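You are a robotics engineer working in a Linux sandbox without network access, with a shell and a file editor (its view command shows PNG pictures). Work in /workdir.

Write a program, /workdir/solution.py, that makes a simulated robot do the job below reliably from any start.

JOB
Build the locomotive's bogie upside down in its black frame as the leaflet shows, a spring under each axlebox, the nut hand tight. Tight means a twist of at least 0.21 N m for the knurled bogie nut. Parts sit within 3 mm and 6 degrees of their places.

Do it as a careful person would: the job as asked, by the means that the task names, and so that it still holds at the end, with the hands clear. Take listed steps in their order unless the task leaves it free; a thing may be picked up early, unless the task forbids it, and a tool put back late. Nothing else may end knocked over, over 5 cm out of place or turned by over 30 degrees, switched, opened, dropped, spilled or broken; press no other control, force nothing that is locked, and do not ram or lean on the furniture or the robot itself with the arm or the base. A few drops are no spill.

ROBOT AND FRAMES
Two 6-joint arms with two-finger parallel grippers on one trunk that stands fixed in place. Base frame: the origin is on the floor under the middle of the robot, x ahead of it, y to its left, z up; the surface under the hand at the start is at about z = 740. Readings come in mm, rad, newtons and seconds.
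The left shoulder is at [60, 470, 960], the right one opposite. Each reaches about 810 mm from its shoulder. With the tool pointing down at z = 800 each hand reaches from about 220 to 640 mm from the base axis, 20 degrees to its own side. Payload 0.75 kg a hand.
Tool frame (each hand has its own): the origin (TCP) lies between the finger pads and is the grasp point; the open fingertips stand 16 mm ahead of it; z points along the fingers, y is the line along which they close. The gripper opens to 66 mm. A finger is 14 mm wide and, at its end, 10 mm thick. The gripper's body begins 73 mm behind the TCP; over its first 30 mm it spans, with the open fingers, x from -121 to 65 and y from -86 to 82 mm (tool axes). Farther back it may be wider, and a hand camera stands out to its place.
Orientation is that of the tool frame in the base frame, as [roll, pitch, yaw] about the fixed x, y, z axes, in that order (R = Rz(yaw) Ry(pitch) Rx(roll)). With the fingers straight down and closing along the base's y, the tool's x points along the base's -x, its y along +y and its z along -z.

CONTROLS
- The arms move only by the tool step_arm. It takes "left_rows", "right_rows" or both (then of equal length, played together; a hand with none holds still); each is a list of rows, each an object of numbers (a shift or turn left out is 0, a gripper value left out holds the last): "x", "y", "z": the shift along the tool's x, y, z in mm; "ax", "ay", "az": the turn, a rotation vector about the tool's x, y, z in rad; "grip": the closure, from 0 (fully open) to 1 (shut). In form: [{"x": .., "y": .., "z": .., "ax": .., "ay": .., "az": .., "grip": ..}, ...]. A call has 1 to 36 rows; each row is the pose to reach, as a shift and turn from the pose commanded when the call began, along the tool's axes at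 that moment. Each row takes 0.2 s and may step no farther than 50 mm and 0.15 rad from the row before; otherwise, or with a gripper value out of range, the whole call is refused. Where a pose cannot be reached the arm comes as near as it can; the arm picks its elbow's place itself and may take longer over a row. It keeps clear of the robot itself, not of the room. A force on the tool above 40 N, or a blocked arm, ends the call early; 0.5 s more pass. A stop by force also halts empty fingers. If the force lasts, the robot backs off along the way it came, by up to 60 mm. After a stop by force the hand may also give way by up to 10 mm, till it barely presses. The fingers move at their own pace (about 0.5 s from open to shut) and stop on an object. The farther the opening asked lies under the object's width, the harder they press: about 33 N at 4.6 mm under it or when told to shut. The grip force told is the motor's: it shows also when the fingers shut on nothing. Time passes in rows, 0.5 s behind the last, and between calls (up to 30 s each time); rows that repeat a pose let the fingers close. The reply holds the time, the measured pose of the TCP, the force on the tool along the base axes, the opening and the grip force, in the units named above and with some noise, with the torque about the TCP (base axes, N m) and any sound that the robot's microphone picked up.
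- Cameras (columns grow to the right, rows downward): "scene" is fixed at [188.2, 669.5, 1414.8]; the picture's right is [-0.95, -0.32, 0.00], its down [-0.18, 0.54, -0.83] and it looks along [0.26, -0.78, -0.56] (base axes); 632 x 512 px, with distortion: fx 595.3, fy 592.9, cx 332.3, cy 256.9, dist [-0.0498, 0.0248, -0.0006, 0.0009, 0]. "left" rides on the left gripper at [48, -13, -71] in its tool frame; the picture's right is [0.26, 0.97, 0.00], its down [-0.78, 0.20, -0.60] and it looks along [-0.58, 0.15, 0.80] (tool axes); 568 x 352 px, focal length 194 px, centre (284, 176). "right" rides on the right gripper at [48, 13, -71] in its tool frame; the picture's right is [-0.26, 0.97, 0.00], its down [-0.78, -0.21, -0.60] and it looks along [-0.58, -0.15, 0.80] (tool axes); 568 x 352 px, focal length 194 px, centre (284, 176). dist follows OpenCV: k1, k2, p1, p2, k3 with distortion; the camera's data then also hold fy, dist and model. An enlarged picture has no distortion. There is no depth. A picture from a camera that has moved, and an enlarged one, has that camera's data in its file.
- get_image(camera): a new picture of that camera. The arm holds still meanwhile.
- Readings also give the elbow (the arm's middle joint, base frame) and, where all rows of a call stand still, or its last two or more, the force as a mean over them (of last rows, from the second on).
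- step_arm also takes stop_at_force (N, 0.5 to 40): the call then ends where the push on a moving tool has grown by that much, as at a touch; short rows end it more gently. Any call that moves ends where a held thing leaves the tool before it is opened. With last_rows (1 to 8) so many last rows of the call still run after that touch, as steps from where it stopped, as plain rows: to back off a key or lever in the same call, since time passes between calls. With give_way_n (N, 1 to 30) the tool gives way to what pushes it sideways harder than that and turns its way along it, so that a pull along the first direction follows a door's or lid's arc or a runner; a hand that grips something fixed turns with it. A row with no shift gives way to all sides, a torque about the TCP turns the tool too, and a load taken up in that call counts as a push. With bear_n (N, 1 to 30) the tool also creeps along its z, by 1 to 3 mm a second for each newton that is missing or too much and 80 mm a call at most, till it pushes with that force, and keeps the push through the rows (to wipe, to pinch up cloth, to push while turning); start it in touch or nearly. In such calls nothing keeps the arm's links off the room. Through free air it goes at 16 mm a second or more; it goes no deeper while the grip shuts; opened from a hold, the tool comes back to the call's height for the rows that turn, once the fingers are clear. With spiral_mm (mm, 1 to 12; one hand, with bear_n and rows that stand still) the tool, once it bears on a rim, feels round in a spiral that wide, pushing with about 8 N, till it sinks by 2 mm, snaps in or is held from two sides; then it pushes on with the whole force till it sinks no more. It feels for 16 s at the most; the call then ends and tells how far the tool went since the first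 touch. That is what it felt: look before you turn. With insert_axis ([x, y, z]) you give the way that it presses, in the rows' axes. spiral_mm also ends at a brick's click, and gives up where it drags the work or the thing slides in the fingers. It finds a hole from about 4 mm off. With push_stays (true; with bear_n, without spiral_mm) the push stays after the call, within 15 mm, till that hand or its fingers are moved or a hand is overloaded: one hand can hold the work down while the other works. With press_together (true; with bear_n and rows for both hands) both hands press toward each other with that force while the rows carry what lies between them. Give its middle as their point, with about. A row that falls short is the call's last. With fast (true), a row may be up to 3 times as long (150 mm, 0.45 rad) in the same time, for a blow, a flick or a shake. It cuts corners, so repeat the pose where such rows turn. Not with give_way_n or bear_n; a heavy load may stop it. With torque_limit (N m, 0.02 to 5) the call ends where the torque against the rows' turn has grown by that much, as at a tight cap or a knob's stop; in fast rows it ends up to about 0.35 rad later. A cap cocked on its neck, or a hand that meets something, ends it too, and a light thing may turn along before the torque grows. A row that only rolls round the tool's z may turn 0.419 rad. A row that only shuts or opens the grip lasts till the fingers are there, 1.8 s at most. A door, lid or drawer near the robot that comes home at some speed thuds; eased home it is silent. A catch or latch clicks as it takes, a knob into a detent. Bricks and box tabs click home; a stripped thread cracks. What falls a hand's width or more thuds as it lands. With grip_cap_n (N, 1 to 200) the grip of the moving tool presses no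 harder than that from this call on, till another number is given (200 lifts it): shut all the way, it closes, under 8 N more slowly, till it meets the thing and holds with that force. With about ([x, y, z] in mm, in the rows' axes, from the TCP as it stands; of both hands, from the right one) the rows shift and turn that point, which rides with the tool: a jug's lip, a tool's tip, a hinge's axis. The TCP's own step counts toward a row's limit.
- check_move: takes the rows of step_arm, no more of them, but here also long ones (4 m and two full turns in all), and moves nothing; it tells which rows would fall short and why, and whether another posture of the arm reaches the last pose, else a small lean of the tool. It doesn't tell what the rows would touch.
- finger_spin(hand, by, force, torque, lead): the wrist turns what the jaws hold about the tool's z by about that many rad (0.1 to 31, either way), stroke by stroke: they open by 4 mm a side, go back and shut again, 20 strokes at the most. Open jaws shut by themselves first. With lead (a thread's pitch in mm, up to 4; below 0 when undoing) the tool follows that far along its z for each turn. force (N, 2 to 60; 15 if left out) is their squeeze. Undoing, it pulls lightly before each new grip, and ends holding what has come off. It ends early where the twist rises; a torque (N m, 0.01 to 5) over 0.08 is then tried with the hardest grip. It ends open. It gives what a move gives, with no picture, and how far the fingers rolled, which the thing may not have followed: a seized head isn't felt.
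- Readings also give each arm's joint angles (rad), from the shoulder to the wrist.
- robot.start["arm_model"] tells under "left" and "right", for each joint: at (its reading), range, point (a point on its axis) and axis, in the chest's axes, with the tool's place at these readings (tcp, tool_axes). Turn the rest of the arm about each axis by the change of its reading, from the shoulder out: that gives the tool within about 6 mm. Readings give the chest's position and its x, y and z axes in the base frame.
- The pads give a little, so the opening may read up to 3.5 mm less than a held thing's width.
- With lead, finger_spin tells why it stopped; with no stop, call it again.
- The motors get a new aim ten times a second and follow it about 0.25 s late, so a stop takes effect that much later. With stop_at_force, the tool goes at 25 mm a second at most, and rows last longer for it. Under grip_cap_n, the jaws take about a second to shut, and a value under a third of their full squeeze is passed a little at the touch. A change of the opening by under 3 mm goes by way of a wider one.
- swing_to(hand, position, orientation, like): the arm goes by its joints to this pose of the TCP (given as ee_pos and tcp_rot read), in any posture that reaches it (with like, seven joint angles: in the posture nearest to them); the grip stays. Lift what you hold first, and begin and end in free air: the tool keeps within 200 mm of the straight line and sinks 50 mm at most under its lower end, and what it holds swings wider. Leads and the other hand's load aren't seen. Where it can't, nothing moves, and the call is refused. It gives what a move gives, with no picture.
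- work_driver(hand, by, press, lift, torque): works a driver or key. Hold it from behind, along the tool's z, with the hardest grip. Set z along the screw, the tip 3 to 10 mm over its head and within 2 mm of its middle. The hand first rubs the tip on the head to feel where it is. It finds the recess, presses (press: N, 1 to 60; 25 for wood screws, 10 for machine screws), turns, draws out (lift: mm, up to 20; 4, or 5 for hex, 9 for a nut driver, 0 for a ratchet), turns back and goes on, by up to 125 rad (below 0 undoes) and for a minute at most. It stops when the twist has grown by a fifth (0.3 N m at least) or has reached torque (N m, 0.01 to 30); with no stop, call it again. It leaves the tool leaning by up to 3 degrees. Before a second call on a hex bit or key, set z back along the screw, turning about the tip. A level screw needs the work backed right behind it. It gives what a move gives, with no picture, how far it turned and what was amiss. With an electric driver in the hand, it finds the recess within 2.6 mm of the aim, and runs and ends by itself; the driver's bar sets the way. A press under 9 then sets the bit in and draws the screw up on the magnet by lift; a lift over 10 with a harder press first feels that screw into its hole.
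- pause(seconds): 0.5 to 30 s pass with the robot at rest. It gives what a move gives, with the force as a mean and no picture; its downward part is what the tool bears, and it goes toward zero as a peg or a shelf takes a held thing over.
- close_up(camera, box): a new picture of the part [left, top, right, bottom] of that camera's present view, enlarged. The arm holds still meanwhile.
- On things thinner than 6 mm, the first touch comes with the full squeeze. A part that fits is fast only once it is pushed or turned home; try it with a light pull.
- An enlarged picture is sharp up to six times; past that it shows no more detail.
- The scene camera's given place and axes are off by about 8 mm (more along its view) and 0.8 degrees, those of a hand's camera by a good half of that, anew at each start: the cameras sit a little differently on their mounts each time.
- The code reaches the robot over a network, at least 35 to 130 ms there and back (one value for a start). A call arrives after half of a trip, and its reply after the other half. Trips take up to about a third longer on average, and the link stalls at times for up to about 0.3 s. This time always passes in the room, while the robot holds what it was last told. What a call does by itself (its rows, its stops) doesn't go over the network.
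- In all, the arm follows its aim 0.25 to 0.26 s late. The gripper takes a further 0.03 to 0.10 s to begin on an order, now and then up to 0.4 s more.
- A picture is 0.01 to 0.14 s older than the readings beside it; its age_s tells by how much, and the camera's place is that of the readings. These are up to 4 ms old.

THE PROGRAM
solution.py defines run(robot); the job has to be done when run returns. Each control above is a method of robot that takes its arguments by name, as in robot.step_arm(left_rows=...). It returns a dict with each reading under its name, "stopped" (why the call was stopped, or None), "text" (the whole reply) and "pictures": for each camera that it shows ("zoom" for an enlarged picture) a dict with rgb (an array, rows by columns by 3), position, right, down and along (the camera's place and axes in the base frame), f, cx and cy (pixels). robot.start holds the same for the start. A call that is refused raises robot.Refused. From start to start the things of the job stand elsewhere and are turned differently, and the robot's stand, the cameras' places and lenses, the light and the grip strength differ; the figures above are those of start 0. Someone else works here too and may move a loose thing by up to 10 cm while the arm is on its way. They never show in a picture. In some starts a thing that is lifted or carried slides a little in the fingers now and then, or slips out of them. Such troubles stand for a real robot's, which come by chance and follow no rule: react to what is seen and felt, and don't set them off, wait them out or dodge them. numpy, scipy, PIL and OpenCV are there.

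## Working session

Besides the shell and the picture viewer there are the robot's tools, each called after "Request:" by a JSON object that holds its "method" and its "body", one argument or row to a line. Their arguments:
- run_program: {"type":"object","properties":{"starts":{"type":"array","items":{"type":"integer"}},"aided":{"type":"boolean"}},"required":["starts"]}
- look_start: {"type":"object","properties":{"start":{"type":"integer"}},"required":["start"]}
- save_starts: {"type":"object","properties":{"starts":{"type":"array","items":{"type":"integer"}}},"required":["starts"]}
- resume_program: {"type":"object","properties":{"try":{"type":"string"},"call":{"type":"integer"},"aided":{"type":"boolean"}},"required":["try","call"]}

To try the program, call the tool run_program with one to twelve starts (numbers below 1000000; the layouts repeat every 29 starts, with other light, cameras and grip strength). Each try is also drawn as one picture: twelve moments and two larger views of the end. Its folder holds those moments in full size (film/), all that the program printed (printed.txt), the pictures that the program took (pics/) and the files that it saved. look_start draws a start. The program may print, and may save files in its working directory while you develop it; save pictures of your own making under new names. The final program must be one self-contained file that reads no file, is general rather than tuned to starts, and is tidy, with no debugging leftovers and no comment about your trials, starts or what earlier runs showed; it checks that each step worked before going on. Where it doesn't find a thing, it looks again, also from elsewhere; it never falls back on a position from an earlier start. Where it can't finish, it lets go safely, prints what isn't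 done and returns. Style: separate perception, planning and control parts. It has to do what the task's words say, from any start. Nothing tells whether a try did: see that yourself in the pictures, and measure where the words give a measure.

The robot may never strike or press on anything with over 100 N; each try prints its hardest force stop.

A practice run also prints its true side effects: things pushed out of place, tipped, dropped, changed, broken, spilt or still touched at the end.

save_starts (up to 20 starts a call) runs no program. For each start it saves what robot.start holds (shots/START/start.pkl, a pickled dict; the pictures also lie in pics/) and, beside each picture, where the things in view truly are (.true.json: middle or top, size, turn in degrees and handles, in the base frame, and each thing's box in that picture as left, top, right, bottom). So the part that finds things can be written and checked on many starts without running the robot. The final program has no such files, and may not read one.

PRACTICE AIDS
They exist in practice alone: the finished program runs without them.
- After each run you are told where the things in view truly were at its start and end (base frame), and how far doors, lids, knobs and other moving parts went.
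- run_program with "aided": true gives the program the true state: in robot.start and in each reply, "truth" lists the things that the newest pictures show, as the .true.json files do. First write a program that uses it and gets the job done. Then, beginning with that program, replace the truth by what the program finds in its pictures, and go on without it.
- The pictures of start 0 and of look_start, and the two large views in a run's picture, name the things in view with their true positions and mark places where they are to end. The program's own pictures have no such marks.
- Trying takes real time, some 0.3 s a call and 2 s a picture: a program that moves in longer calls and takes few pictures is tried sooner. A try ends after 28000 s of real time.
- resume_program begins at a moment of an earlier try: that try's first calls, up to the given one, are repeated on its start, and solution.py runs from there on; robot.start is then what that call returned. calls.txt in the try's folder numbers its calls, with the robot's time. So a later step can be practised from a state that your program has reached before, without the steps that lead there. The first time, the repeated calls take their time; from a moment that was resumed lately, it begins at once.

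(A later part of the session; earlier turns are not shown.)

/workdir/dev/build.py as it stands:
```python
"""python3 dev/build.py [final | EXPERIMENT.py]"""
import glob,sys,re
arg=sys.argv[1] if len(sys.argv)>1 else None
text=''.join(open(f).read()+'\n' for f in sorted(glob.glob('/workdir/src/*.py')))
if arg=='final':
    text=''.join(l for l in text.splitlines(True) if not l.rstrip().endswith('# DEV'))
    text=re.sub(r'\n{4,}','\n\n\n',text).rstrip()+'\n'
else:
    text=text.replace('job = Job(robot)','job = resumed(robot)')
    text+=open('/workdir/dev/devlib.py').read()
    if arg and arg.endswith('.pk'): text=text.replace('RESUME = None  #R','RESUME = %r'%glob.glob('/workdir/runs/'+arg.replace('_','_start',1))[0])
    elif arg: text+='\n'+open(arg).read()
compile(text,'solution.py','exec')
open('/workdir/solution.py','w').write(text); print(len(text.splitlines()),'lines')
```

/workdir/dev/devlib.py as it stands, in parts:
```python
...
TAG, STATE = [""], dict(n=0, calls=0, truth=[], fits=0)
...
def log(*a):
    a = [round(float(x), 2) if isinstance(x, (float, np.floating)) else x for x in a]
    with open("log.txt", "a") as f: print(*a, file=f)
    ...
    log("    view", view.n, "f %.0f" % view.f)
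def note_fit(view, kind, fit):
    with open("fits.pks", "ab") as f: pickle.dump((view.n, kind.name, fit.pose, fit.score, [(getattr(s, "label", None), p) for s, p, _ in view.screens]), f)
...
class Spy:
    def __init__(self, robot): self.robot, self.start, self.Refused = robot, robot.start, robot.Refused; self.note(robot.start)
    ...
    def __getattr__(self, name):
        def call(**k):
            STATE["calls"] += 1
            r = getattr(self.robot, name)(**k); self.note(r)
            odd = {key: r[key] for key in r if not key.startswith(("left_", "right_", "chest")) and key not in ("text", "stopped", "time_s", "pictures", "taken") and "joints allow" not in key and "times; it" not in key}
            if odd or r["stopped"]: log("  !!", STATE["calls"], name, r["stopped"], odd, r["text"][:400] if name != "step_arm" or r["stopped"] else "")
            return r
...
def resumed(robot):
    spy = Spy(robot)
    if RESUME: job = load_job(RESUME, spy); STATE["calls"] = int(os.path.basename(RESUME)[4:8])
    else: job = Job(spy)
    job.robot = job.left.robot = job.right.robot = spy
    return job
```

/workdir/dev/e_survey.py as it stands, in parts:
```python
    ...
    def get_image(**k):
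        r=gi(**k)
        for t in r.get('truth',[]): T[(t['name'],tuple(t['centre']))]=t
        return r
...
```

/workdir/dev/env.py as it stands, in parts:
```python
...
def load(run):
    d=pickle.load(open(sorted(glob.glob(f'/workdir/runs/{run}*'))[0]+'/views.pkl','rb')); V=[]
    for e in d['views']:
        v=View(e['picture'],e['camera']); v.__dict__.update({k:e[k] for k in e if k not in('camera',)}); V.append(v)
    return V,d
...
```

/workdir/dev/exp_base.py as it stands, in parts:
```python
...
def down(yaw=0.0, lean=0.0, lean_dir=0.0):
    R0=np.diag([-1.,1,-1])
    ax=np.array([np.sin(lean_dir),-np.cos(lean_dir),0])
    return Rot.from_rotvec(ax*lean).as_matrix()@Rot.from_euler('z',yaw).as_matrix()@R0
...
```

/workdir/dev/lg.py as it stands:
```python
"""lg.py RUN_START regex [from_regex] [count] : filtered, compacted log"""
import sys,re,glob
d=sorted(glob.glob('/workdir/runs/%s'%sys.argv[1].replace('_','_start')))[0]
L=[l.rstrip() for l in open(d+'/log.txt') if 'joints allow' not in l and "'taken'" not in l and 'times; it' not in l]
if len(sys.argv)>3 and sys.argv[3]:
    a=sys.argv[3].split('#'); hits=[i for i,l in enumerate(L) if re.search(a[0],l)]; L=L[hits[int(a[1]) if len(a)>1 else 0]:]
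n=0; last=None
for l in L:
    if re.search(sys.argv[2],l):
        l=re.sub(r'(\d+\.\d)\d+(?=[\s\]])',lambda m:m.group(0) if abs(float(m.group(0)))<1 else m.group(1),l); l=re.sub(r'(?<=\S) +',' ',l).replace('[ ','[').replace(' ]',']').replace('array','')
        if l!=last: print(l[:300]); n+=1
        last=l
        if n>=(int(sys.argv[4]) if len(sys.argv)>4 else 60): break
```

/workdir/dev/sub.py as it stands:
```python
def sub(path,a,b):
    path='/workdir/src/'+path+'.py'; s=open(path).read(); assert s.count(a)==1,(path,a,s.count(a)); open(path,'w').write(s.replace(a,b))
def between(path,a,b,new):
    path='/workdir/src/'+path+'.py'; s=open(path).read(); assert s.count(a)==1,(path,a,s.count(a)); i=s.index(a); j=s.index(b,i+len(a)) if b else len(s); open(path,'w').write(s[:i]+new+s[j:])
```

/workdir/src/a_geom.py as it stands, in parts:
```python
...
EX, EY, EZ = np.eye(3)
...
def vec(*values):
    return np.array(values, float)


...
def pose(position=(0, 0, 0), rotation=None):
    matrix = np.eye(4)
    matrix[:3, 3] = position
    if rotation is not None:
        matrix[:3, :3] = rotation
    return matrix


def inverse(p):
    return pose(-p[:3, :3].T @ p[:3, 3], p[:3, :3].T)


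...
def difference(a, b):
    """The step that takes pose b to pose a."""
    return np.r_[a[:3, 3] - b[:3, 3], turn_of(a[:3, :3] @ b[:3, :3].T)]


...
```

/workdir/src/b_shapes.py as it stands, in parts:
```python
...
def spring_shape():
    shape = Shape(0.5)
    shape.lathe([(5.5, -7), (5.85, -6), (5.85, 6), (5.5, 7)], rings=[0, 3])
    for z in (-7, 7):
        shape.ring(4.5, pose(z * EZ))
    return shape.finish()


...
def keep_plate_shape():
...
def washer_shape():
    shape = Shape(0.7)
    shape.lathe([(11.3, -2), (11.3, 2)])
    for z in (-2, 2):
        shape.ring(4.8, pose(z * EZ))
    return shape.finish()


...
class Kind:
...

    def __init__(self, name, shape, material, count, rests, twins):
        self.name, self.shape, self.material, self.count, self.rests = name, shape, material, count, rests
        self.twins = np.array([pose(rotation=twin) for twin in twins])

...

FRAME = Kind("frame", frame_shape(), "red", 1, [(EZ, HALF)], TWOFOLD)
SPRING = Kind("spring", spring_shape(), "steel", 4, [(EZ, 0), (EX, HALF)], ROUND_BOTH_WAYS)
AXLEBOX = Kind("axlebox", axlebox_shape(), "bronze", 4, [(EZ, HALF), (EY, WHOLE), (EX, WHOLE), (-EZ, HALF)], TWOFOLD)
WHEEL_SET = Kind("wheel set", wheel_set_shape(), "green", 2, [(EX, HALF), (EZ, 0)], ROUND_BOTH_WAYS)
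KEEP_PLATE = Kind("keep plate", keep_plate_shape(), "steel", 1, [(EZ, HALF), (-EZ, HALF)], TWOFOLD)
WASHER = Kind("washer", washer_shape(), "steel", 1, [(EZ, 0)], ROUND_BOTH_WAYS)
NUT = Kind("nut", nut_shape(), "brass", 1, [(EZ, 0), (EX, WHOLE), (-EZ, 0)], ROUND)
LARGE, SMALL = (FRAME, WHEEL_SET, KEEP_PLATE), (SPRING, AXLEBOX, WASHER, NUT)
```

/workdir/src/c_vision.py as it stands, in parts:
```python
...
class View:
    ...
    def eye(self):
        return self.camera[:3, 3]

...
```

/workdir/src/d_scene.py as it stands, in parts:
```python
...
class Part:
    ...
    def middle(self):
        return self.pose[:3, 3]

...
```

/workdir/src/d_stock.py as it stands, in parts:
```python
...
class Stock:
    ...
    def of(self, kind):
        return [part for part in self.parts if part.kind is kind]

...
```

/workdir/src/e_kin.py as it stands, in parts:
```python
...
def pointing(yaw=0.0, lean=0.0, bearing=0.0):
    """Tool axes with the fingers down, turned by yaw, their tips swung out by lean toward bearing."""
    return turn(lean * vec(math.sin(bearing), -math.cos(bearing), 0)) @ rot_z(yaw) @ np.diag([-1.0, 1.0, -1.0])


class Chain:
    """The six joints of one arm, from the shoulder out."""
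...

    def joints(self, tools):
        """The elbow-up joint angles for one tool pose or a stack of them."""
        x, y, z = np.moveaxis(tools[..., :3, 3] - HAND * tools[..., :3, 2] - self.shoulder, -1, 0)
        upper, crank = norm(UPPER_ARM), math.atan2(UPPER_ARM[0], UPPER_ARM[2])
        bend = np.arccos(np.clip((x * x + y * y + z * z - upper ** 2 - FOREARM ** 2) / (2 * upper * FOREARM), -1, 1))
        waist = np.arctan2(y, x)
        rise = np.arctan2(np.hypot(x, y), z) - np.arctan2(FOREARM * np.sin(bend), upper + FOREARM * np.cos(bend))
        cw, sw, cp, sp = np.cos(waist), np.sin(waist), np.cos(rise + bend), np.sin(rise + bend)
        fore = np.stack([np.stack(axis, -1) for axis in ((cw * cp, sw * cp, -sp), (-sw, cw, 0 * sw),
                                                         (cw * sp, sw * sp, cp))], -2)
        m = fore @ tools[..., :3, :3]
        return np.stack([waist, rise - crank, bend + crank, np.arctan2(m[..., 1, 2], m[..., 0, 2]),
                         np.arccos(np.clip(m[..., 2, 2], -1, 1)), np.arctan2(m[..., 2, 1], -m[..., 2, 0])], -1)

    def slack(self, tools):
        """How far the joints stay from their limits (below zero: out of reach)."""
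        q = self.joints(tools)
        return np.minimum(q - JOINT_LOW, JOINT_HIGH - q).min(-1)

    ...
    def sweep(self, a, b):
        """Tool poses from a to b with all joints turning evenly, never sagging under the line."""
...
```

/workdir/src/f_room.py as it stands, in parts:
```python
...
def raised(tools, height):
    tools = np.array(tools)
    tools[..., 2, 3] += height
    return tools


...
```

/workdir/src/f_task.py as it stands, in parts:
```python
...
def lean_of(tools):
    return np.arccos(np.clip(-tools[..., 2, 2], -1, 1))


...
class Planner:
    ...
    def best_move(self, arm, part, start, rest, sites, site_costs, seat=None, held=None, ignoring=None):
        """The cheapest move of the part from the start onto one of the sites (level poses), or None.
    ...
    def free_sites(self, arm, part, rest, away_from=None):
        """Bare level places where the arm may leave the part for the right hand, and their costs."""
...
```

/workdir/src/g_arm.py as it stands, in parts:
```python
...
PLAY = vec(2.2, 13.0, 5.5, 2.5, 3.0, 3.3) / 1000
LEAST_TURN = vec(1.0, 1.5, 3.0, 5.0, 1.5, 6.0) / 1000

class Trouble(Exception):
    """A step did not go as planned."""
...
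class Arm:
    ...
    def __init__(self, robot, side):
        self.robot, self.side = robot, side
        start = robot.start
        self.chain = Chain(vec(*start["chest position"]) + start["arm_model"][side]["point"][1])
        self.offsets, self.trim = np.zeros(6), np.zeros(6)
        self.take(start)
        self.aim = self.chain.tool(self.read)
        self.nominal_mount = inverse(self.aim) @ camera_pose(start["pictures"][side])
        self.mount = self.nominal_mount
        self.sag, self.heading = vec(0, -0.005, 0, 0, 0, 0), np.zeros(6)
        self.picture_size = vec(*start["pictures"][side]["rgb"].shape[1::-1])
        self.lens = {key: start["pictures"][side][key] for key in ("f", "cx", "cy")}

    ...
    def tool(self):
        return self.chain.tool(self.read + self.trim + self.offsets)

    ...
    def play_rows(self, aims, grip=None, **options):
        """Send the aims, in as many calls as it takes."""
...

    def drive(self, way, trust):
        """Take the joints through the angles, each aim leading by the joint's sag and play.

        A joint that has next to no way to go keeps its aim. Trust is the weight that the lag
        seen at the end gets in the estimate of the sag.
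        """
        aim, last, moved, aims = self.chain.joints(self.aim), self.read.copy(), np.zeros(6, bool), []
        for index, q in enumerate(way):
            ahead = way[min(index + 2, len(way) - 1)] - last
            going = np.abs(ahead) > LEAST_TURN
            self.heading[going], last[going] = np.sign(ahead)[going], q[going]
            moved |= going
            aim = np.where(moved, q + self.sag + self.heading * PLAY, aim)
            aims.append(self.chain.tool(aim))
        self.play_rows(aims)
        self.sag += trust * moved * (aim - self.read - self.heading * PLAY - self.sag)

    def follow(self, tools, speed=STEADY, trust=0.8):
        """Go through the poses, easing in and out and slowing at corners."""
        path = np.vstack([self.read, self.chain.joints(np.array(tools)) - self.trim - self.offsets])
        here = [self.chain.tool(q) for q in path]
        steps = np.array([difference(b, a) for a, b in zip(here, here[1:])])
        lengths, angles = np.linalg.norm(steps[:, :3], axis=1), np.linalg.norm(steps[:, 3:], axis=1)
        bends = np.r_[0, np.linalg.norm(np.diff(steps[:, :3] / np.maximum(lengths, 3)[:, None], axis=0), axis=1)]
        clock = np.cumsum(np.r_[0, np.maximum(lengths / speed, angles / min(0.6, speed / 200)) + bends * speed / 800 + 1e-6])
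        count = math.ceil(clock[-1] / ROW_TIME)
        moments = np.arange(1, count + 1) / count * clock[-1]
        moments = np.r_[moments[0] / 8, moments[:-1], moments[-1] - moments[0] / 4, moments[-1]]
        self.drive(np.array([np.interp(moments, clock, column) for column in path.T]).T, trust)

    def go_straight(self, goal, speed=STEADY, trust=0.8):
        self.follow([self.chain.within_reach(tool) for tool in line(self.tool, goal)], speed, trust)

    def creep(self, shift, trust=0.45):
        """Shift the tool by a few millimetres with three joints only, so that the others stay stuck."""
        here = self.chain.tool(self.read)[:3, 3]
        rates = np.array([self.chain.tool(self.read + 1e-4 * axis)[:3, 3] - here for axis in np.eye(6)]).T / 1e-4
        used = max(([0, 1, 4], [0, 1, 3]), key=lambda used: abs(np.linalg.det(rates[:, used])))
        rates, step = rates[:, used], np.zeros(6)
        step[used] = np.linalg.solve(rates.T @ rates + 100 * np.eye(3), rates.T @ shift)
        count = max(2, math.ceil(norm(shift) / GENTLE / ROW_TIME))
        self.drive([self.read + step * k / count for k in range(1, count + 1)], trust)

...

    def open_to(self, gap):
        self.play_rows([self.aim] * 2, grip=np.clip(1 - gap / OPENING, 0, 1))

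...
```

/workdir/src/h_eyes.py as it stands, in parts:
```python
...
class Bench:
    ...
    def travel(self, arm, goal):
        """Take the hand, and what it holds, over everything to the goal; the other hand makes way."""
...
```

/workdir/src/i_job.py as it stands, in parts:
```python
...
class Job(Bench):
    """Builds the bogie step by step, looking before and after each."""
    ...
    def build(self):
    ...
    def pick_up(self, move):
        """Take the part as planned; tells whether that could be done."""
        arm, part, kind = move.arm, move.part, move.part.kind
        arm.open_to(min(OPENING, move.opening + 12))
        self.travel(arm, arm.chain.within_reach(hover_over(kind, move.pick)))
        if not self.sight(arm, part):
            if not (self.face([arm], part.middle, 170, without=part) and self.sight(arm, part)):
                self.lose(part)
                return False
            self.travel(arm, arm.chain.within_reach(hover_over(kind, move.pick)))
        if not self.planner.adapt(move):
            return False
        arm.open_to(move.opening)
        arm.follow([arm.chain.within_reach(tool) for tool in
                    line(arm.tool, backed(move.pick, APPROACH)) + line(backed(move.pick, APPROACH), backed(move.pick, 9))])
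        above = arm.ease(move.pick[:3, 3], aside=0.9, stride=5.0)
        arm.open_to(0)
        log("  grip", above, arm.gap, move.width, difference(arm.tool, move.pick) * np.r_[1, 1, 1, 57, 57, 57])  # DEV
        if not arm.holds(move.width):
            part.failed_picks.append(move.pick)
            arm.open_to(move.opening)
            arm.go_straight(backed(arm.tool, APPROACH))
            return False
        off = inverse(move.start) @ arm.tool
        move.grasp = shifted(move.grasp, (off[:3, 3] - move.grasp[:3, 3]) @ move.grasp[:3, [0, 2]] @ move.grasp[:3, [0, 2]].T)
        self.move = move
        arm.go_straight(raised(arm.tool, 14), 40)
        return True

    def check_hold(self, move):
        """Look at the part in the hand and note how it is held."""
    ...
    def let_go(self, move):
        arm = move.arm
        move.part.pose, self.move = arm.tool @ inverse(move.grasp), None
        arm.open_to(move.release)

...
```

Request:
{"method": "resume_program", "body": {
  "try": "020_start10",
  "call": 647
}}

```text
start 10: the program ran to its end; ended at 892 s after 4 calls; force stops 1, the hardest at 40 N; side effects: bg wheels1 is still touched; picture: runs/022_start10/film.png
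truly, at the start (base frame, mm): bogie frame middle [523.0, -347.0, 779.0], turned -12.0 degrees; bogie spring middle [514.0, 219.0, 757.0], turned 65.0 degrees; bronze axlebox middle [467.0, -126.0, 761.0], turned -25.0 degrees; bogie spring middle [379.0, 62.0, 757.0], turned -115.0 degrees; bronze axlebox middle [447.0, 199.0, 761.0], turned 52.0 degrees; bogie spring middle [326.0, 95.0, 747.0], turned 71.0 degrees; bronze axlebox middle [477.0, -175.0, 751.0], turned 144.0 degrees; bogie spring middle [413.0, -165.0, 747.0], turned -15.0 degrees; bronze axlebox middle [349.0, -168.0, 751.0], turned 1.0 degrees; wheel set middle [598.0, 220.0, 783.0], turned 90.0 degrees; wheel set middle [545.0, 64.0, 791.0], turned -90.0 degrees; keep plate middle [525.0, -50.0, 764.0], turned 0.0 degrees; thick washer middle [387.0, -45.0, 760.0], turned -90.0 degrees; knurled bogie nut middle [342.0, -104.0, 752.0], turned 3.0 degrees; bogie parts board middle [487.0, 45.0, 766.0], turned -90.0 degrees; bogie leaflet middle [766.0, -187.0, 873.0], turned -83.0 degrees
truly, at the end (base frame, mm): bogie frame middle [533.0, -351.0, 779.0], turned -8.0 degrees; bronze axlebox middle [588.0, -389.0, 779.0], turned -8.0 degrees; bronze axlebox middle [596.0, -330.0, 779.0], turned -9.0 degrees; bronze axlebox middle [477.0, -314.0, 779.0], turned 172.0 degrees; bronze axlebox middle [469.0, -373.0, 779.0], turned -8.0 degrees; wheel set middle [598.0, 220.0, 783.0], turned 90.0 degrees; wheel set middle [544.0, 64.0, 791.0], turned -90.0 degrees; keep plate middle [525.0, -50.0, 764.0], turned 0.0 degrees; thick washer middle [387.0, -45.0, 760.0], turned -90.0 degrees; knurled bogie nut middle [342.0, -104.0, 752.0], turned 3.0 degrees; bogie parts board middle [487.0, 45.0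, 766.0], turned -90.0 degrees; whistle bowl middle [577.0, 345.0, 799.0], turned -90.0 degrees; whistle disc middle [509.0, 343.0, 758.0], turned -90.0 degrees; valve bonnet middle [513.0, 465.0, 768.0], turned -90.0 degrees; pivot pin middle [510.0, 530.0, 761.0], turned -90.0 degrees; bogie leaflet middle [766.0, -187.0, 873.0], turned -83.0 degrees
0 z 793.2 F [12.3, 11.1, 0.6] dq [0. 0. 0. 0. 0. 0.] tau [-0.93 -2.93 -3.89  0.27 -2.08 -0.08] 
-10 z 793.5 F [11.4, 10.8, -3.1] dq [ 1. -1.  0. -5.  1. -2.] tau [-0.72 -0.24 -2.25  0.05 -1.73 -0.07] 
-20 z 793.5 F [5.3, 5.2, -4.0] dq [  1.  -2.  -0. -11.   4.  10.] tau [-0.44  1.43 -0.28 -0.   -0.88  0.05] 
-30 z 793.3 F [6.0, 6.5, -8.9] dq [ 0. -3.  1. -9.  9.  6.] tau [-0.28  4.7   1.44 -0.15 -0.61  0.13] 
-40 z 793.2 F [-13.7, -11.9, 1.6] dq [ 1. -5.  7. -7.  2.  8.] tau [ 1.28  1.64  3.39 -0.16  2.15  0.08] stopped in row 3 (right hand):
```

```bash
cd /workdir; cat > dev/e_lift.py <<'EOF'
def run(robot):
    C = Chain((60, -470, 960))
    def T(r): return pose(r["right_ee_pos"], Rotation.from_euler("xyz", r["right_tcp_rot"]).as_matrix())
    r = robot.start; q0 = C.joints(T(r))
    def show(r, tag): print(tag, r["right_ee_pos"], "F", r["right_force"], "dq", ((C.joints(T(r)) - q0) * 1000).round(0), (r["stopped"] or "")[:30], r["time_s"], [k for k in r if not k.startswith(("left","right","chest"))][3:])
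    show(r, 0)
    for k in range(5):
        d = T(r)[:3, :3].T @ EZ
        r = robot.step_arm(right_rows=[dict(zip("xyz", map(float, d * s))) for s in (2, 4, 6, 8, 10, 12, 14, 14)], give_way_n=3); show(r, k)
        if r["stopped"]: break
    robot.get_image(camera="right")
    for k in range(3):
        d = T(r)[:3, :3].T @ EZ * (1, -1, 1)[k]
        r = robot.step_arm(right_rows=[dict(zip("xyz", map(float, d * s))) for s in (5, 10, 15, 20, 25, 25, 25)]); show(r, "free")
EOF
python3 dev/build.py dev/e_lift.py
```

```text
2422 lines
```

Request:
{"method": "resume_program", "body": {
  "try": "020_start10",
  "call": 647
}}

```text
start 10: the program ran to its end; ended at 898 s after 6 calls; force stops 1, the hardest at 40 N; side effects: bg wheels1 is still touched; picture: runs/023_start10/film.png
truly, at the start (base frame, mm): bogie frame middle [523.0, -347.0, 779.0], turned -12.0 degrees; bogie spring middle [514.0, 219.0, 757.0], turned 65.0 degrees; bronze axlebox middle [467.0, -126.0, 761.0], turned -25.0 degrees; bogie spring middle [379.0, 62.0, 757.0], turned -115.0 degrees; bronze axlebox middle [447.0, 199.0, 761.0], turned 52.0 degrees; bogie spring middle [326.0, 95.0, 747.0], turned 71.0 degrees; bronze axlebox middle [477.0, -175.0, 751.0], turned 144.0 degrees; bogie spring middle [413.0, -165.0, 747.0], turned -15.0 degrees; bronze axlebox middle [349.0, -168.0, 751.0], turned 1.0 degrees; wheel set middle [598.0, 220.0, 783.0], turned 90.0 degrees; wheel set middle [545.0, 64.0, 791.0], turned -90.0 degrees; keep plate middle [525.0, -50.0, 764.0], turned 0.0 degrees; thick washer middle [387.0, -45.0, 760.0], turned -90.0 degrees; knurled bogie nut middle [342.0, -104.0, 752.0], turned 3.0 degrees; bogie parts board middle [487.0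, 45.0, 766.0], turned -90.0 degrees; bogie leaflet middle [766.0, -187.0, 873.0], turned -83.0 degrees
truly, at the end (base frame, mm): bogie frame middle [533.0, -351.0, 779.0], turned -8.0 degrees; bronze axlebox middle [588.0, -389.0, 779.0], turned -8.0 degrees; bronze axlebox middle [596.0, -330.0, 779.0], turned -9.0 degrees; bronze axlebox middle [477.0, -314.0, 779.0], turned 172.0 degrees; bronze axlebox middle [469.0, -373.0, 779.0], turned -8.0 degrees; wheel set middle [597.0, 215.0, 784.0], turned 91.0 degrees; wheel set middle [537.0, 61.0, 791.0], turned -90.0 degrees; keep plate middle [522.0, -53.0, 764.0], turned 0.0 degrees; thick washer middle [384.0, -48.0, 760.0], turned -90.0 degrees; knurled bogie nut middle [340.0, -105.0, 753.0], turned -5.0 degrees; bogie parts board middle [484.0, 41.0, 766.0], turned -90.0 degrees; whistle disc middle [509.0, 343.0, 758.0], turned -90.0 degrees; whistle bowl middle [577.0, 345.0, 799.0], turned -90.0 degrees; valve bonnet middle [513.0, 465.0, 768.0], turned -90.0 degrees; pivot pin middle [510.0, 530.0, 761.0], turned -90.0 degrees; bogie leaflet middle [766.0, -187.0, 873.0], turned -83.0 degrees
0 [544.4, 60.9, 793.2] F [12.3, 11.1, 0.6] dq [0. 0. 0. 0. 0. 0.]  887.0 ['pictures', 'arm_model']
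0 [540.4, 60.0, 793.3] F [10.6, 11.5, -7.8] dq [  4. -13.  18. -20.   5.  22.]  889.3 ['pictures']
1 [538.8, 59.6, 793.6] F [-14.6, -11.5, 1.8] dq [  6. -15.  15. -38.  20.  40.] stopped in row 7 (right hand): 891.4 ['stops so far', 'stopped in row 7 (right hand)', 'pictures']
free [536.8, 57.3, 793.8] F [20.8, 19.6, -14.7] dq [  5. -18.   7. -73.  52.  76.]  893.6 ['stops so far', 'pictures']
free [539.9, 58.4, 793.9] F [-0.6, -2.6, 1.6] dq [  3. -12.   5. -50.  33.  48.]  895.6 ['stops so far', 'pictures']
free [536.3, 56.6, 793.6] F [22.4, 19.9, -16.1] dq [  5. -22.  16. -72.  48.  71.]  897.7 ['stops so far', 'pictures']
```

```bash
cd /workdir; ls runs/020_start10/*.pk; python3 - <<'EOF'
s=open('dev/build.py').read()
s=s.replace('''    if arg and arg.endswith('.pk'): text=text.replace('RESUME = None  #R','RESUME = %r'%glob.glob('/workdir/runs/'+arg.replace('_','_start',1))[0])
    elif arg: text+='\\n'+open(arg).read()''','''    for arg in sys.argv[1:]:
        if arg.endswith('.pk'): text=text.replace('RESUME = None  #R','RESUME = %r'%glob.glob('/workdir/runs/'+arg.replace('_','_start',1))[0])
        else: text+='\\n'+open(arg).read()''')
open('dev/build.py','w').write(s)
s=open('dev/devlib.py').read()
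s=s.replace('''log("  !!", STATE["calls"], name, r["stopped"], odd, r["text"][:400] if name != "step_arm" or r["stopped"] else "")''','''log("  !!", STATE["calls"], name, r["stopped"], {k: v for k, v in odd.items() if "stopped in" not in k and "stops so far" not in k})''')
open('dev/devlib.py','w').write(s)
EOF
cat > dev/e_lift.py <<'EOF'
def run(robot):
    job = resumed(robot); S = job.stock; arm = job.left
    part = max(S.of(WHEEL_SET), key=lambda p: p.middle[1])
    move = job.planner.best_move(arm, part, part.pose, 0, *job.planner.free_sites(arm, part, 0))
    print(np.degrees(lean_of(move.pick)), arm.chain.joints(move.pick))
    def show(tag): print(tag, arm.tool[:3, 3], arm.reply["left_force"], "lag", ((arm.chain.joints(arm.aim) - arm.read) * 1000).round(0))
    go = arm.go_straight
    arm.go_straight = lambda *a, **k: None
    print(job.pick_up(move)); show("held")
    for dz in [8] * 7 + [-8] * 4:
        arm.play_rows([raised(arm.aim, dz * k) for k in (0.5, 1, 1)]); show(dz)
EOF
python3 dev/build.py 020_10/job_0635.pk dev/e_lift.py
```

```text
runs/020_start10/job_0635.pk
2419 lines
```

Request:
{"method": "resume_program", "body": {
  "try": "020_start10",
  "call": 635
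}}

```text
start 10: the program ran to its end; ended at 906 s after 24 calls; force stops 0; side effects: bg wheels0 is still touched; picture: runs/024_start10/film.png
truly, at the start (base frame, mm): bogie frame middle [523.0, -347.0, 779.0], turned -12.0 degrees; bogie spring middle [514.0, 219.0, 757.0], turned 65.0 degrees; bronze axlebox middle [467.0, -126.0, 761.0], turned -25.0 degrees; bogie spring middle [379.0, 62.0, 757.0], turned -115.0 degrees; bronze axlebox middle [447.0, 199.0, 761.0], turned 52.0 degrees; bogie spring middle [326.0, 95.0, 747.0], turned 71.0 degrees; bronze axlebox middle [477.0, -175.0, 751.0], turned 144.0 degrees; bogie spring middle [413.0, -165.0, 747.0], turned -15.0 degrees; bronze axlebox middle [349.0, -168.0, 751.0], turned 1.0 degrees; wheel set middle [598.0, 220.0, 783.0], turned 90.0 degrees; wheel set middle [545.0, 64.0, 791.0], turned -90.0 degrees; keep plate middle [525.0, -50.0, 764.0], turned 0.0 degrees; thick washer middle [387.0, -45.0, 760.0], turned -90.0 degrees; knurled bogie nut middle [342.0, -104.0, 752.0], turned 3.0 degrees; bogie parts board middle [487.0, 45.0, 766.0], turned -90.0 degrees; bogie leaflet middle [766.0, -187.0, 873.0], turned -83.0 degrees
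truly, at the end (base frame, mm): bogie frame middle [533.0, -351.0, 779.0], turned -8.0 degrees; bronze axlebox middle [588.0, -389.0, 779.0], turned -8.0 degrees; bronze axlebox middle [596.0, -330.0, 779.0], turned -9.0 degrees; bronze axlebox middle [477.0, -314.0, 779.0], turned 172.0 degrees; bronze axlebox middle [469.0, -373.0, 779.0], turned -8.0 degrees; wheel set middle [595.0, 221.0, 801.0], turned 90.0 degrees; wheel set middle [545.0, 64.0, 791.0], turned -90.0 degrees; keep plate middle [525.0, -50.0, 764.0], turned 0.0 degrees; thick washer middle [387.0, -45.0, 760.0], turned -90.0 degrees; knurled bogie nut middle [342.0, -104.0, 752.0], turned 3.0 degrees; whistle bowl middle [577.0, 345.0, 799.0], turned -90.0 degrees; whistle disc middle [509.0, 343.0, 758.0], turned -90.0 degrees; whistle bell middle [583.0, 415.0, 773.0], turned -90.0 degrees; copper washer middle [513.0, 400.0, 759.0], turned -90.0 degrees; bogie parts board middle [487.0, 45.0, 766.0], turned -90.0 degrees; valve bonnet middle [513.0, 465.0, 768.0], turned -90.0 degrees
15.249471023532475 [-0.34  1.04  0.81 -0.25  1.16 -0.25]
True
held [600.99 219.06 788.26] [1.4, -1.0, 2.2] lag [-1. -4. 10.  9. -7. -1.]
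8 [599.38 219.42 788.12] [0.7, -0.1, -3.0] lag [ -1. -16.   8.   9.   0.  -4.]
8 [596.26 220.15 788.27] [2.6, -0.6, -6.4] lag [ -1. -28.   5.  11.  -2.  -5.]
8 [593.93 221.08 789.22] [4.1, -2.1, -10.1] lag [ -1. -40.   4.   9.  -5.  -1.]
8 [591.31 221.82 790.37] [5.4, -2.1, -12.3] lag [ -1. -50.   1.  10.  -7.  -2.]
8 [591.84 221.71 798.38] [4.9, -2.5, -12.7] lag [ -1. -49.  -1.  10.  -4.  -2.]
8 [591.78 221.58 806.59] [6.5, -2.3, -11.9] lag [ -1. -49.  -1.  10.  -6.  -2.]
8 [592.42 221.36 814.59] [5.5, -2.5, -12.3] lag [ -1. -50.   3.  10.  -8.  -2.]
-8 [594.42 220.7  815.33] [12.0, -4.0, -7.9] lag [ -0. -39.  10.   8. -14.   3.]
-8 [596.85 220.16 814.18] [14.8, -4.7, -4.3] lag [ -1. -29.  14.   8. -13.   2.]
-8 [596.79 220.41 809.98] [10.4, -4.5, -3.8] lag [ -1. -17.   2.   7.  -7.   1.]
-8 [597.82 220.25 806.2 ] [4.5, -1.6, -0.8] lag [-0. -9.  0.  5. -5.  3.]
```

```bash
cd /workdir
cat > dev/e_lift.py <<'EOF'
def run(robot):
    job = resumed(robot); S = job.stock; arm = job.left; D = []
    part = max(S.of(WHEEL_SET), key=lambda p: p.middle[1])
    move = job.planner.best_move(arm, part, part.pose, 0, *job.planner.free_sites(arm, part, 0))
    def note(tag): D.append((tag, arm.read.copy(), arm.chain.joints(arm.aim), arm.reply["left_force"], arm.reply["left_torque"], arm.heading.copy()))
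    def tour(tag):
        rng = np.random.default_rng(1)
        for k in range(14):
            while True:
                t = pose((rng.uniform(400, 600), rng.uniform(100, 300), rng.uniform(920, 960)), pointing(rng.uniform(-1.5, 1.5), rng.uniform(0, 0.8), rng.uniform(-1.3, 0.6)))
                if arm.chain.slack(t) > 0.05: break
            arm.follow(arm.chain.sweep(arm.tool, t), 130); note(tag)
    job.travel(arm, pose((450, 250, 940), pointing())); tour(0)
    go = arm.go_straight
    arm.go_straight = lambda *a, **k: None
    job.pick_up(move); arm.go_straight = go
    arm.sag[1] -= 0.03; arm.go_straight(raised(arm.tool, 30)); job.travel(arm, pose((450, 250, 940), pointing())); tour(1)
    job.check_hold(move)
    pickle.dump(D, open("D.pkl", "wb"))
EOF
python3 dev/build.py 020_10/job_0635.pk dev/e_lift.py
```

```text
2427 lines
```

Request:
{"method": "resume_program", "body": {
  "try": "020_start10",
  "call": 635,
  "aided": true
}}

```text
start 10: the program ran to its end; ended at 1001 s after 47 calls; force stops 0; side effects: bg wheels0 is still touched; picture: runs/025_start10/film.png
truly, at the start (base frame, mm): bogie frame middle [523.0, -347.0, 779.0], turned -12.0 degrees; bogie spring middle [514.0, 219.0, 757.0], turned 65.0 degrees; bronze axlebox middle [467.0, -126.0, 761.0], turned -25.0 degrees; bogie spring middle [379.0, 62.0, 757.0], turned -115.0 degrees; bronze axlebox middle [447.0, 199.0, 761.0], turned 52.0 degrees; bogie spring middle [326.0, 95.0, 747.0], turned 71.0 degrees; bronze axlebox middle [477.0, -175.0, 751.0], turned 144.0 degrees; bogie spring middle [413.0, -165.0, 747.0], turned -15.0 degrees; bronze axlebox middle [349.0, -168.0, 751.0], turned 1.0 degrees; wheel set middle [598.0, 220.0, 783.0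], turned 90.0 degrees; wheel set middle [545.0, 64.0, 791.0], turned -90.0 degrees; keep plate middle [525.0, -50.0, 764.0], turned 0.0 degrees; thick washer middle [387.0, -45.0, 760.0], turned -90.0 degrees; knurled bogie nut middle [342.0, -104.0, 752.0], turned 3.0 degrees; bogie parts board middle [487.0, 45.0, 766.0], turned -90.0 degrees; bogie leaflet middle [766.0, -187.0, 873.0], turned -83.0 degrees
truly, at the end (base frame, mm): bogie frame middle [533.0, -351.0, 779.0], turned -8.0 degrees; bronze axlebox middle [588.0, -389.0, 779.0], turned -8.0 degrees; bogie spring middle [478.0, -314.0, 761.0], turned 178.0 degrees; bronze axlebox middle [596.0, -330.0, 779.0], turned -9.0 degrees; bronze axlebox middle [477.0, -314.0, 779.0], turned 172.0 degrees; bronze axlebox middle [469.0, -373.0, 779.0], turned -8.0 degrees; wheel set middle [562.0, 279.0, 935.0], turned 56.0 degrees; wheel set middle [545.0, 64.0, 791.0], turned -90.0 degrees; keep plate middle [525.0, -50.0, 764.0], turned 0.0 degrees; thick washer middle [387.0, -45.0, 760.0], turned -90.0 degrees; knurled bogie nut middle [342.0, -104.0, 752.0], turned 3.0 degrees; whistle bowl middle [577.0, 345.0, 799.0], turned -90.0 degrees; whistle disc middle [509.0, 343.0, 758.0], turned -90.0 degrees; whistle bell middle [583.0, 415.0, 773.0], turned -90.0 degrees; copper washer middle [513.0, 400.0, 759.0], turned -90.0 degrees; valve bonnet middle [513.0, 465.0, 768.0], turned -90.0 degrees
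```

```bash
cd /workdir; python3 dev/lg.py 025_10 'held|grip|sight|!!'; cat > /tmp/k1.py <<'EOF'
exec(open('/workdir/dev/env.py').read())
D=pickle.load(open('/workdir/runs/025_start10/D.pkl','rb')); C=Chain((60,470,960)); rows=[]
for tag,q,aim,F,M,h in D:
    J=np.array([difference(C.tool(q+1e-5*e),C.tool(q))/1e-5 for e in np.eye(6)])
    tau=J@np.r_[np.array(F)/1000,M]; t=C.tool(q); arm=np.cross(6*t[:3,2]/1000,-EZ)
    rows.append((tag,(aim-q)*1000,tau,J@np.r_[-EZ/1000,arm],h))
tag=np.array([r[0] for r in rows]); lag,tau,lev,h=[np.array([r[i] for r in rows]) for i in (1,2,3,4)]
for j in range(6):
    k=np.polyfit(lag[:,j],tau[:,j],1); res=np.std(tau[:,j]-np.polyval(k,lag[:,j]))
    A=np.c_[np.ones(len(tag)),lev[:,j],h[:,j],tag*lev[:,j],tag*h[:,j]*np.abs(lev[:,j])]; c=np.linalg.lstsq(A+0,lag[:,j],rcond=1e-6)[0]
    print(j+1,'K %.0f res %.2f'%(-k[0]*1000,res),'lag = const,lever,head,load*lever,load*head*|lever|',c,'rms %.1f'%np.std(lag[:,j]-A@c),'lever sd %.2f'%np.std(lev[:,j]))
EOF
python3 /tmp/k1.py
```

```text
  sight 0.35 False [610.2 218.9 773.4] [-4.4 -5.8 -5.7] true [602.3 218.5 783.] tilt 11
  sight 0.72 False [600.4 218.2 783.5] [-14.2 -6.6 4.3] true [602.3 218.5 783.] tilt 11
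  grip -1.0 12.7 13.0 [-0.32 -0.72 -0.74 -0.11 -0.03 0.25]
  held 0.51 380 [-0.7 0.2 -0.17 0.02 -0.63 0.17] true-fit [-1.9 1.0 0.18] tilt 32/28
1 K 21 res 0.92 lag = const,lever,head,load*lever,load*head*|lever| [-1.3  -0.    1.81  0.    0.  ] rms 1.7 lever sd 0.00
2 K 36 res 1.39 lag = const,lever,head,load*lever,load*head*|lever| [  44.61 -101.86   15.46  -19.81    6.62] rms 4.1 lever sd 0.06
3 K 141 res 3.28 lag = const,lever,head,load*lever,load*head*|lever| [ 11.54 -26.92   2.03 -13.86   5.75] rms 7.6 lever sd 0.03
4 K 37 res 0.20 lag = const,lever,head,load*lever,load*head*|lever| [  9.75   8.64   1.15 -39.27   7.14] rms 3.6 lever sd 0.05
5 K 79 res 2.65 lag = const,lever,head,load*lever,load*head*|lever| [ -2.    -7.67   1.19 -37.89  14.23] rms 5.6 lever sd 0.04
6 K 4 res 0.05 lag = const,lever,head,load*lever,load*head*|lever| [-3.41 -0.    2.73  0.    0.  ] rms 4.8 lever sd 0.00
```

```bash
cd /workdir; python3 - <<'EOF'
exec(open('dev/sub.py').read())
sub('e_kin','''    def joints(self, tools):''','''    def rates(self, q):
        """How the tool's position changes with each joint, as [axis, joint]."""
        here = self.tool(q)[:3, 3]
        return np.array([self.tool(q + 1e-4 * axis)[:3, 3] - here for axis in np.eye(6)]).T / 1e-4

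    def joints(self, tools):''')
sub('g_arm','''LEAST_TURN =''','''DROOP = vec(0, 0.08, 0.02, 0, 0, 0) / 1000
LOAD_DROOP, LOAD_PLAY = vec(0, 3.4, 2.3, 6, 6, 0) / 1e6, vec(0, 1.1, 0.9, 1.1, 2, 0) / 1e6
LEAST_TURN =''')
sub('g_arm','self.sag, self.heading = vec(0, -0.005, 0, 0, 0, 0), np.zeros(6)','self.sag, self.heading, self.load = vec(0, 0.033, 0.008, 0, 0, 0), np.zeros(6), 0.0')
between('g_arm','    def drive(self','    def follow(self','''    def lead(self, q):
        """How far each joint's aim has to lie beyond its angle, against weight and friction."""
        lift = self.chain.rates(q)[2]
        return self.sag + (DROOP + self.load * LOAD_DROOP) * lift + self.heading * (PLAY + self.load * LOAD_PLAY * np.abs(lift))

    def drive(self, way, trust):
        """Take the joints through the angles, each with its lead.

        A joint that has next to no way to go keeps its aim. Trust is the weight that the lag
        seen at the end gets in the estimate of the sag.
        """
        aim, last, moved, aims = self.chain.joints(self.aim), self.read.copy(), np.zeros(6, bool), []
        for index, q in enumerate(way):
            ahead = way[min(index + 2, len(way) - 1)] - last
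            going = np.abs(ahead) > LEAST_TURN
            self.heading[going], last[going] = np.sign(ahead)[going], q[going]
            moved |= going
            aim = np.where(moved, q + self.lead(q), aim)
            aims.append(self.chain.tool(aim))
        self.play_rows(aims)
        note_lag(self, aim, moved, trust, way)  # DEV
        self.sag += trust * moved * (aim - self.read - self.lead(self.read))

    def bear(self, load):
        """Take up or hand over a weight (N) without moving."""
        aim, change = self.chain.joints(self.aim), (load - self.load) * LOAD_DROOP * self.chain.rates(self.read)[2]
        self.load = load
        if np.abs(change).max() > 0.002:
            self.play_rows([self.chain.tool(aim + share * change) for share in (0.5, 1)])

''')
sub('g_arm','''        here = self.chain.tool(self.read)[:3, 3]
        rates = np.array([self.chain.tool(self.read + 1e-4 * axis)[:3, 3] - here for axis in np.eye(6)]).T / 1e-4
''','''        rates = self.chain.rates(self.read)
''')
sub('g_arm','''    def open_to(self''','''    def heave(self, height):
        """Creep straight up, pulling the harder the longer the tool stays down."""
        goal = self.tool[:3, 3] + height * EZ
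        for _ in range(10):
            way = goal - self.tool[:3, 3]
            if way[2] < 2:
                return
            self.creep(np.clip(way, -5, 5), trust=0.9)
            log("    heave", goal - self.tool[:3, 3], self.reply[self.side + "_force"])  # DEV
        raise Trouble("the part does not come up")

    def open_to(self''')
sub('b_shapes','''    def __init__(self, name, shape, material, count, rests, twins):
        self.name, self.shape, self.material, self.count, self.rests = name, shape, material, count, rests
''','''    def __init__(self, name, shape, material, count, weight, rests, twins):
        self.name, self.shape, self.material, self.count = name, shape, material, count
        self.weight, self.rests = weight, rests
''')
for a,w in (('"red", 1,',10.0),('spring_shape(), "steel", 4,',0.0),('"bronze", 4,',0.5),('"green", 2,',6.5),('keep_plate_shape(), "steel", 1,',2.7),('washer_shape(), "steel", 1,',0.1),('"brass", 1,',0.6)):
    sub('b_shapes',a,a+' %.1f,'%w)
sub('i_job','''        arm.go_straight(raised(arm.tool, 14), 40)
''','''        arm.bear(kind.weight)
        if kind in LARGE:
            arm.heave(9)
        arm.go_straight(raised(arm.tool, 12), 40)
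''')
sub('i_job','''        move.part.pose, self.move = arm.tool @ inverse(move.grasp), None
''','''        arm.bear(0.0)
        move.part.pose, self.move = arm.tool @ inverse(move.grasp), None
''')
s=open('dev/devlib.py').read()
s=s.replace('def note_fit(','''def note_lag(arm, aim, moved, trust, way):
    with open("lags.pks", "ab") as f: pickle.dump((arm.side, STATE["calls"], arm.read.copy(), aim, moved, arm.heading.copy(), arm.load, trust, len(way), arm.reply[arm.side + "_force"]), f)
def note_fit(''')
s=s.replace('''    else: job = Job(spy)
''','''    else: job = Job(spy)
    for a in (job.left, job.right):
        if not hasattr(a, "load"): a.load = 0.0; a.sag -= DROOP * a.chain.rates(a.read)[2]
''')
open('dev/devlib.py','w').write(s)
EOF
python3 dev/build.py 020_10/job_0635.pk
```

```text
2446 lines
```

Request:
{"method": "resume_program", "body": {
  "try": "020_start10",
  "call": 635,
  "aided": true
}}

```text
start 10: the program crashed; ended at 893 s after 17 calls; force stops 3, the hardest at 40 N; side effects: bg wheels1 is still touched; picture: runs/026_start10/film.png
truly, at the start (base frame, mm): bogie frame middle [523.0, -347.0, 779.0], turned -12.0 degrees; bogie spring middle [514.0, 219.0, 757.0], turned 65.0 degrees; bronze axlebox middle [467.0, -126.0, 761.0], turned -25.0 degrees; bogie spring middle [379.0, 62.0, 757.0], turned -115.0 degrees; bronze axlebox middle [447.0, 199.0, 761.0], turned 52.0 degrees; bogie spring middle [326.0, 95.0, 747.0], turned 71.0 degrees; bronze axlebox middle [477.0, -175.0, 751.0], turned 144.0 degrees; bogie spring middle [413.0, -165.0, 747.0], turned -15.0 degrees; bronze axlebox middle [349.0, -168.0, 751.0], turned 1.0 degrees; wheel set middle [598.0, 220.0, 783.0], turned 90.0 degrees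; wheel set middle [545.0, 64.0, 791.0], turned -90.0 degrees; keep plate middle [525.0, -50.0, 764.0], turned 0.0 degrees; thick washer middle [387.0, -45.0, 760.0], turned -90.0 degrees; knurled bogie nut middle [342.0, -104.0, 752.0], turned 3.0 degrees; bogie parts board middle [487.0, 45.0, 766.0], turned -90.0 degrees; bogie leaflet middle [766.0, -187.0, 873.0], turned -83.0 degrees
truly, at the end (base frame, mm): bogie frame middle [533.0, -351.0, 779.0], turned -8.0 degrees; bronze axlebox middle [588.0, -389.0, 779.0], turned -8.0 degrees; bronze axlebox middle [596.0, -330.0, 779.0], turned -9.0 degrees; bronze axlebox middle [477.0, -314.0, 779.0], turned 172.0 degrees; bronze axlebox middle [469.0, -373.0, 779.0], turned -8.0 degrees; wheel set middle [597.0, 219.0, 784.0], turned 91.0 degrees; wheel set middle [540.0, 64.0, 792.0], turned -89.0 degrees; keep plate middle [524.0, -51.0, 764.0], turned 0.0 degrees; thick washer middle [386.0, -46.0, 760.0], turned -90.0 degrees; knurled bogie nut middle [342.0, -104.0, 753.0], turned 2.0 degrees; bogie parts board middle [486.0, 44.0, 766.0], turned -90.0 degrees; whistle disc middle [509.0, 343.0, 758.0], turned -90.0 degrees; whistle bowl middle [577.0, 345.0, 799.0], turned -90.0 degrees; valve bonnet middle [513.0, 465.0, 768.0], turned -90.0 degrees; pivot pin middle [510.0, 530.0, 761.0], turned -90.0 degrees; bogie leaflet middle [766.0, -187.0, 873.0], turned -83.0 degrees
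Not done: stopped in row 3 (right hand): the force on the tool passed its limit at 40 N (the readings are from after the stop); the commanded pose is now the measured one
Traceback (most recent call last):
  File "solution.py", line 2369, in run
    job.park(arm)
    ~~~~~~~~^^^^^
  File "solution.py", line 1942, in park
    arm.follow(self.stock.room().route(arm.chain, arm.tool, parking(arm), arm.gap), BRISK)
    ~~~~~~~~~~^^^^^^^^^^^^^^^^^^^^^^^^^^^^^^^^^^^^^^^^^^^^^^^^^^^^^^^^^^^^^^^^^^^^^^^^^^^^
  File "solution.py", line 1818, in follow
    self.drive(np.array([np.interp(moments, clock, column) for column in path.T]).T, trust)
    ~~~~~~~~~~^^^^^^^^^^^^^^^^^^^^^^^^^^^^^^^^^^^^^^^^^^^^^^^^^^^^^^^^^^^^^^^^^^^^^^^^^^^^^
  File "solution.py", line 1796, in drive
    self.play_rows(aims)
    ~~~~~~~~~~~~~~^^^^^^
  File "solution.py", line 1772, in play_rows
    raise Trouble(self.reply["stopped"] or short[0])
<run_path>.Trouble: stopped in row 3 (right hand): the force on the tool passed its limit at 40 N (the readings are from after the stop); the commanded pose is now the measured one
```

```bash
cd /workdir; python3 dev/lg.py 026_10 'PLAN|TROUBLE|SEATED|BARRED|LOST|!!|sight|grip|held|heave|frame|spin|nut' | cut -c1-250
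```

```text
PLAN wheel set right seat [549.0 63.4 791.4] [476.3 -344.7 784.9] cost 1.9 lean [46.9 15.3] 13.0 27.0 22.0 [0. -0. 6.] t 865.3 cpu 1.0
  sight 0.68 False [547.4 63.4 789.1] [-1.5 0.06 -2.2] true [548.7 62.7 791.] tilt 11
  grip -0.74 12.7 13.0 [-0.36 0.76 0.26 0.36 -1.6 -0.75]
    heave [2.9 -0.31 9.1] [10.2, 9.8, -7.9]
  !! 650 step_arm stopped in row 2 (right hand): the force on the tool passed its limit at 40 N (the readings are from after the stop); the commanded pose is now the measured one {}
TROUBLE stopped in row 2 (right hand): the force on the tool passed its limit at 40 N (the readings are from after the stop); the commanded pose is now the measured one
  !! 651 step_arm stopped in row 3 (right hand): the force on the tool passed its limit at 40 N (the readings are from after the stop); the commanded pose is now the measured one {}
  !! 652 step_arm stopped in row 3 (right hand): the force on the tool passed its limit at 40 N (the readings are from after the stop); the commanded pose is now the measured one {}
```

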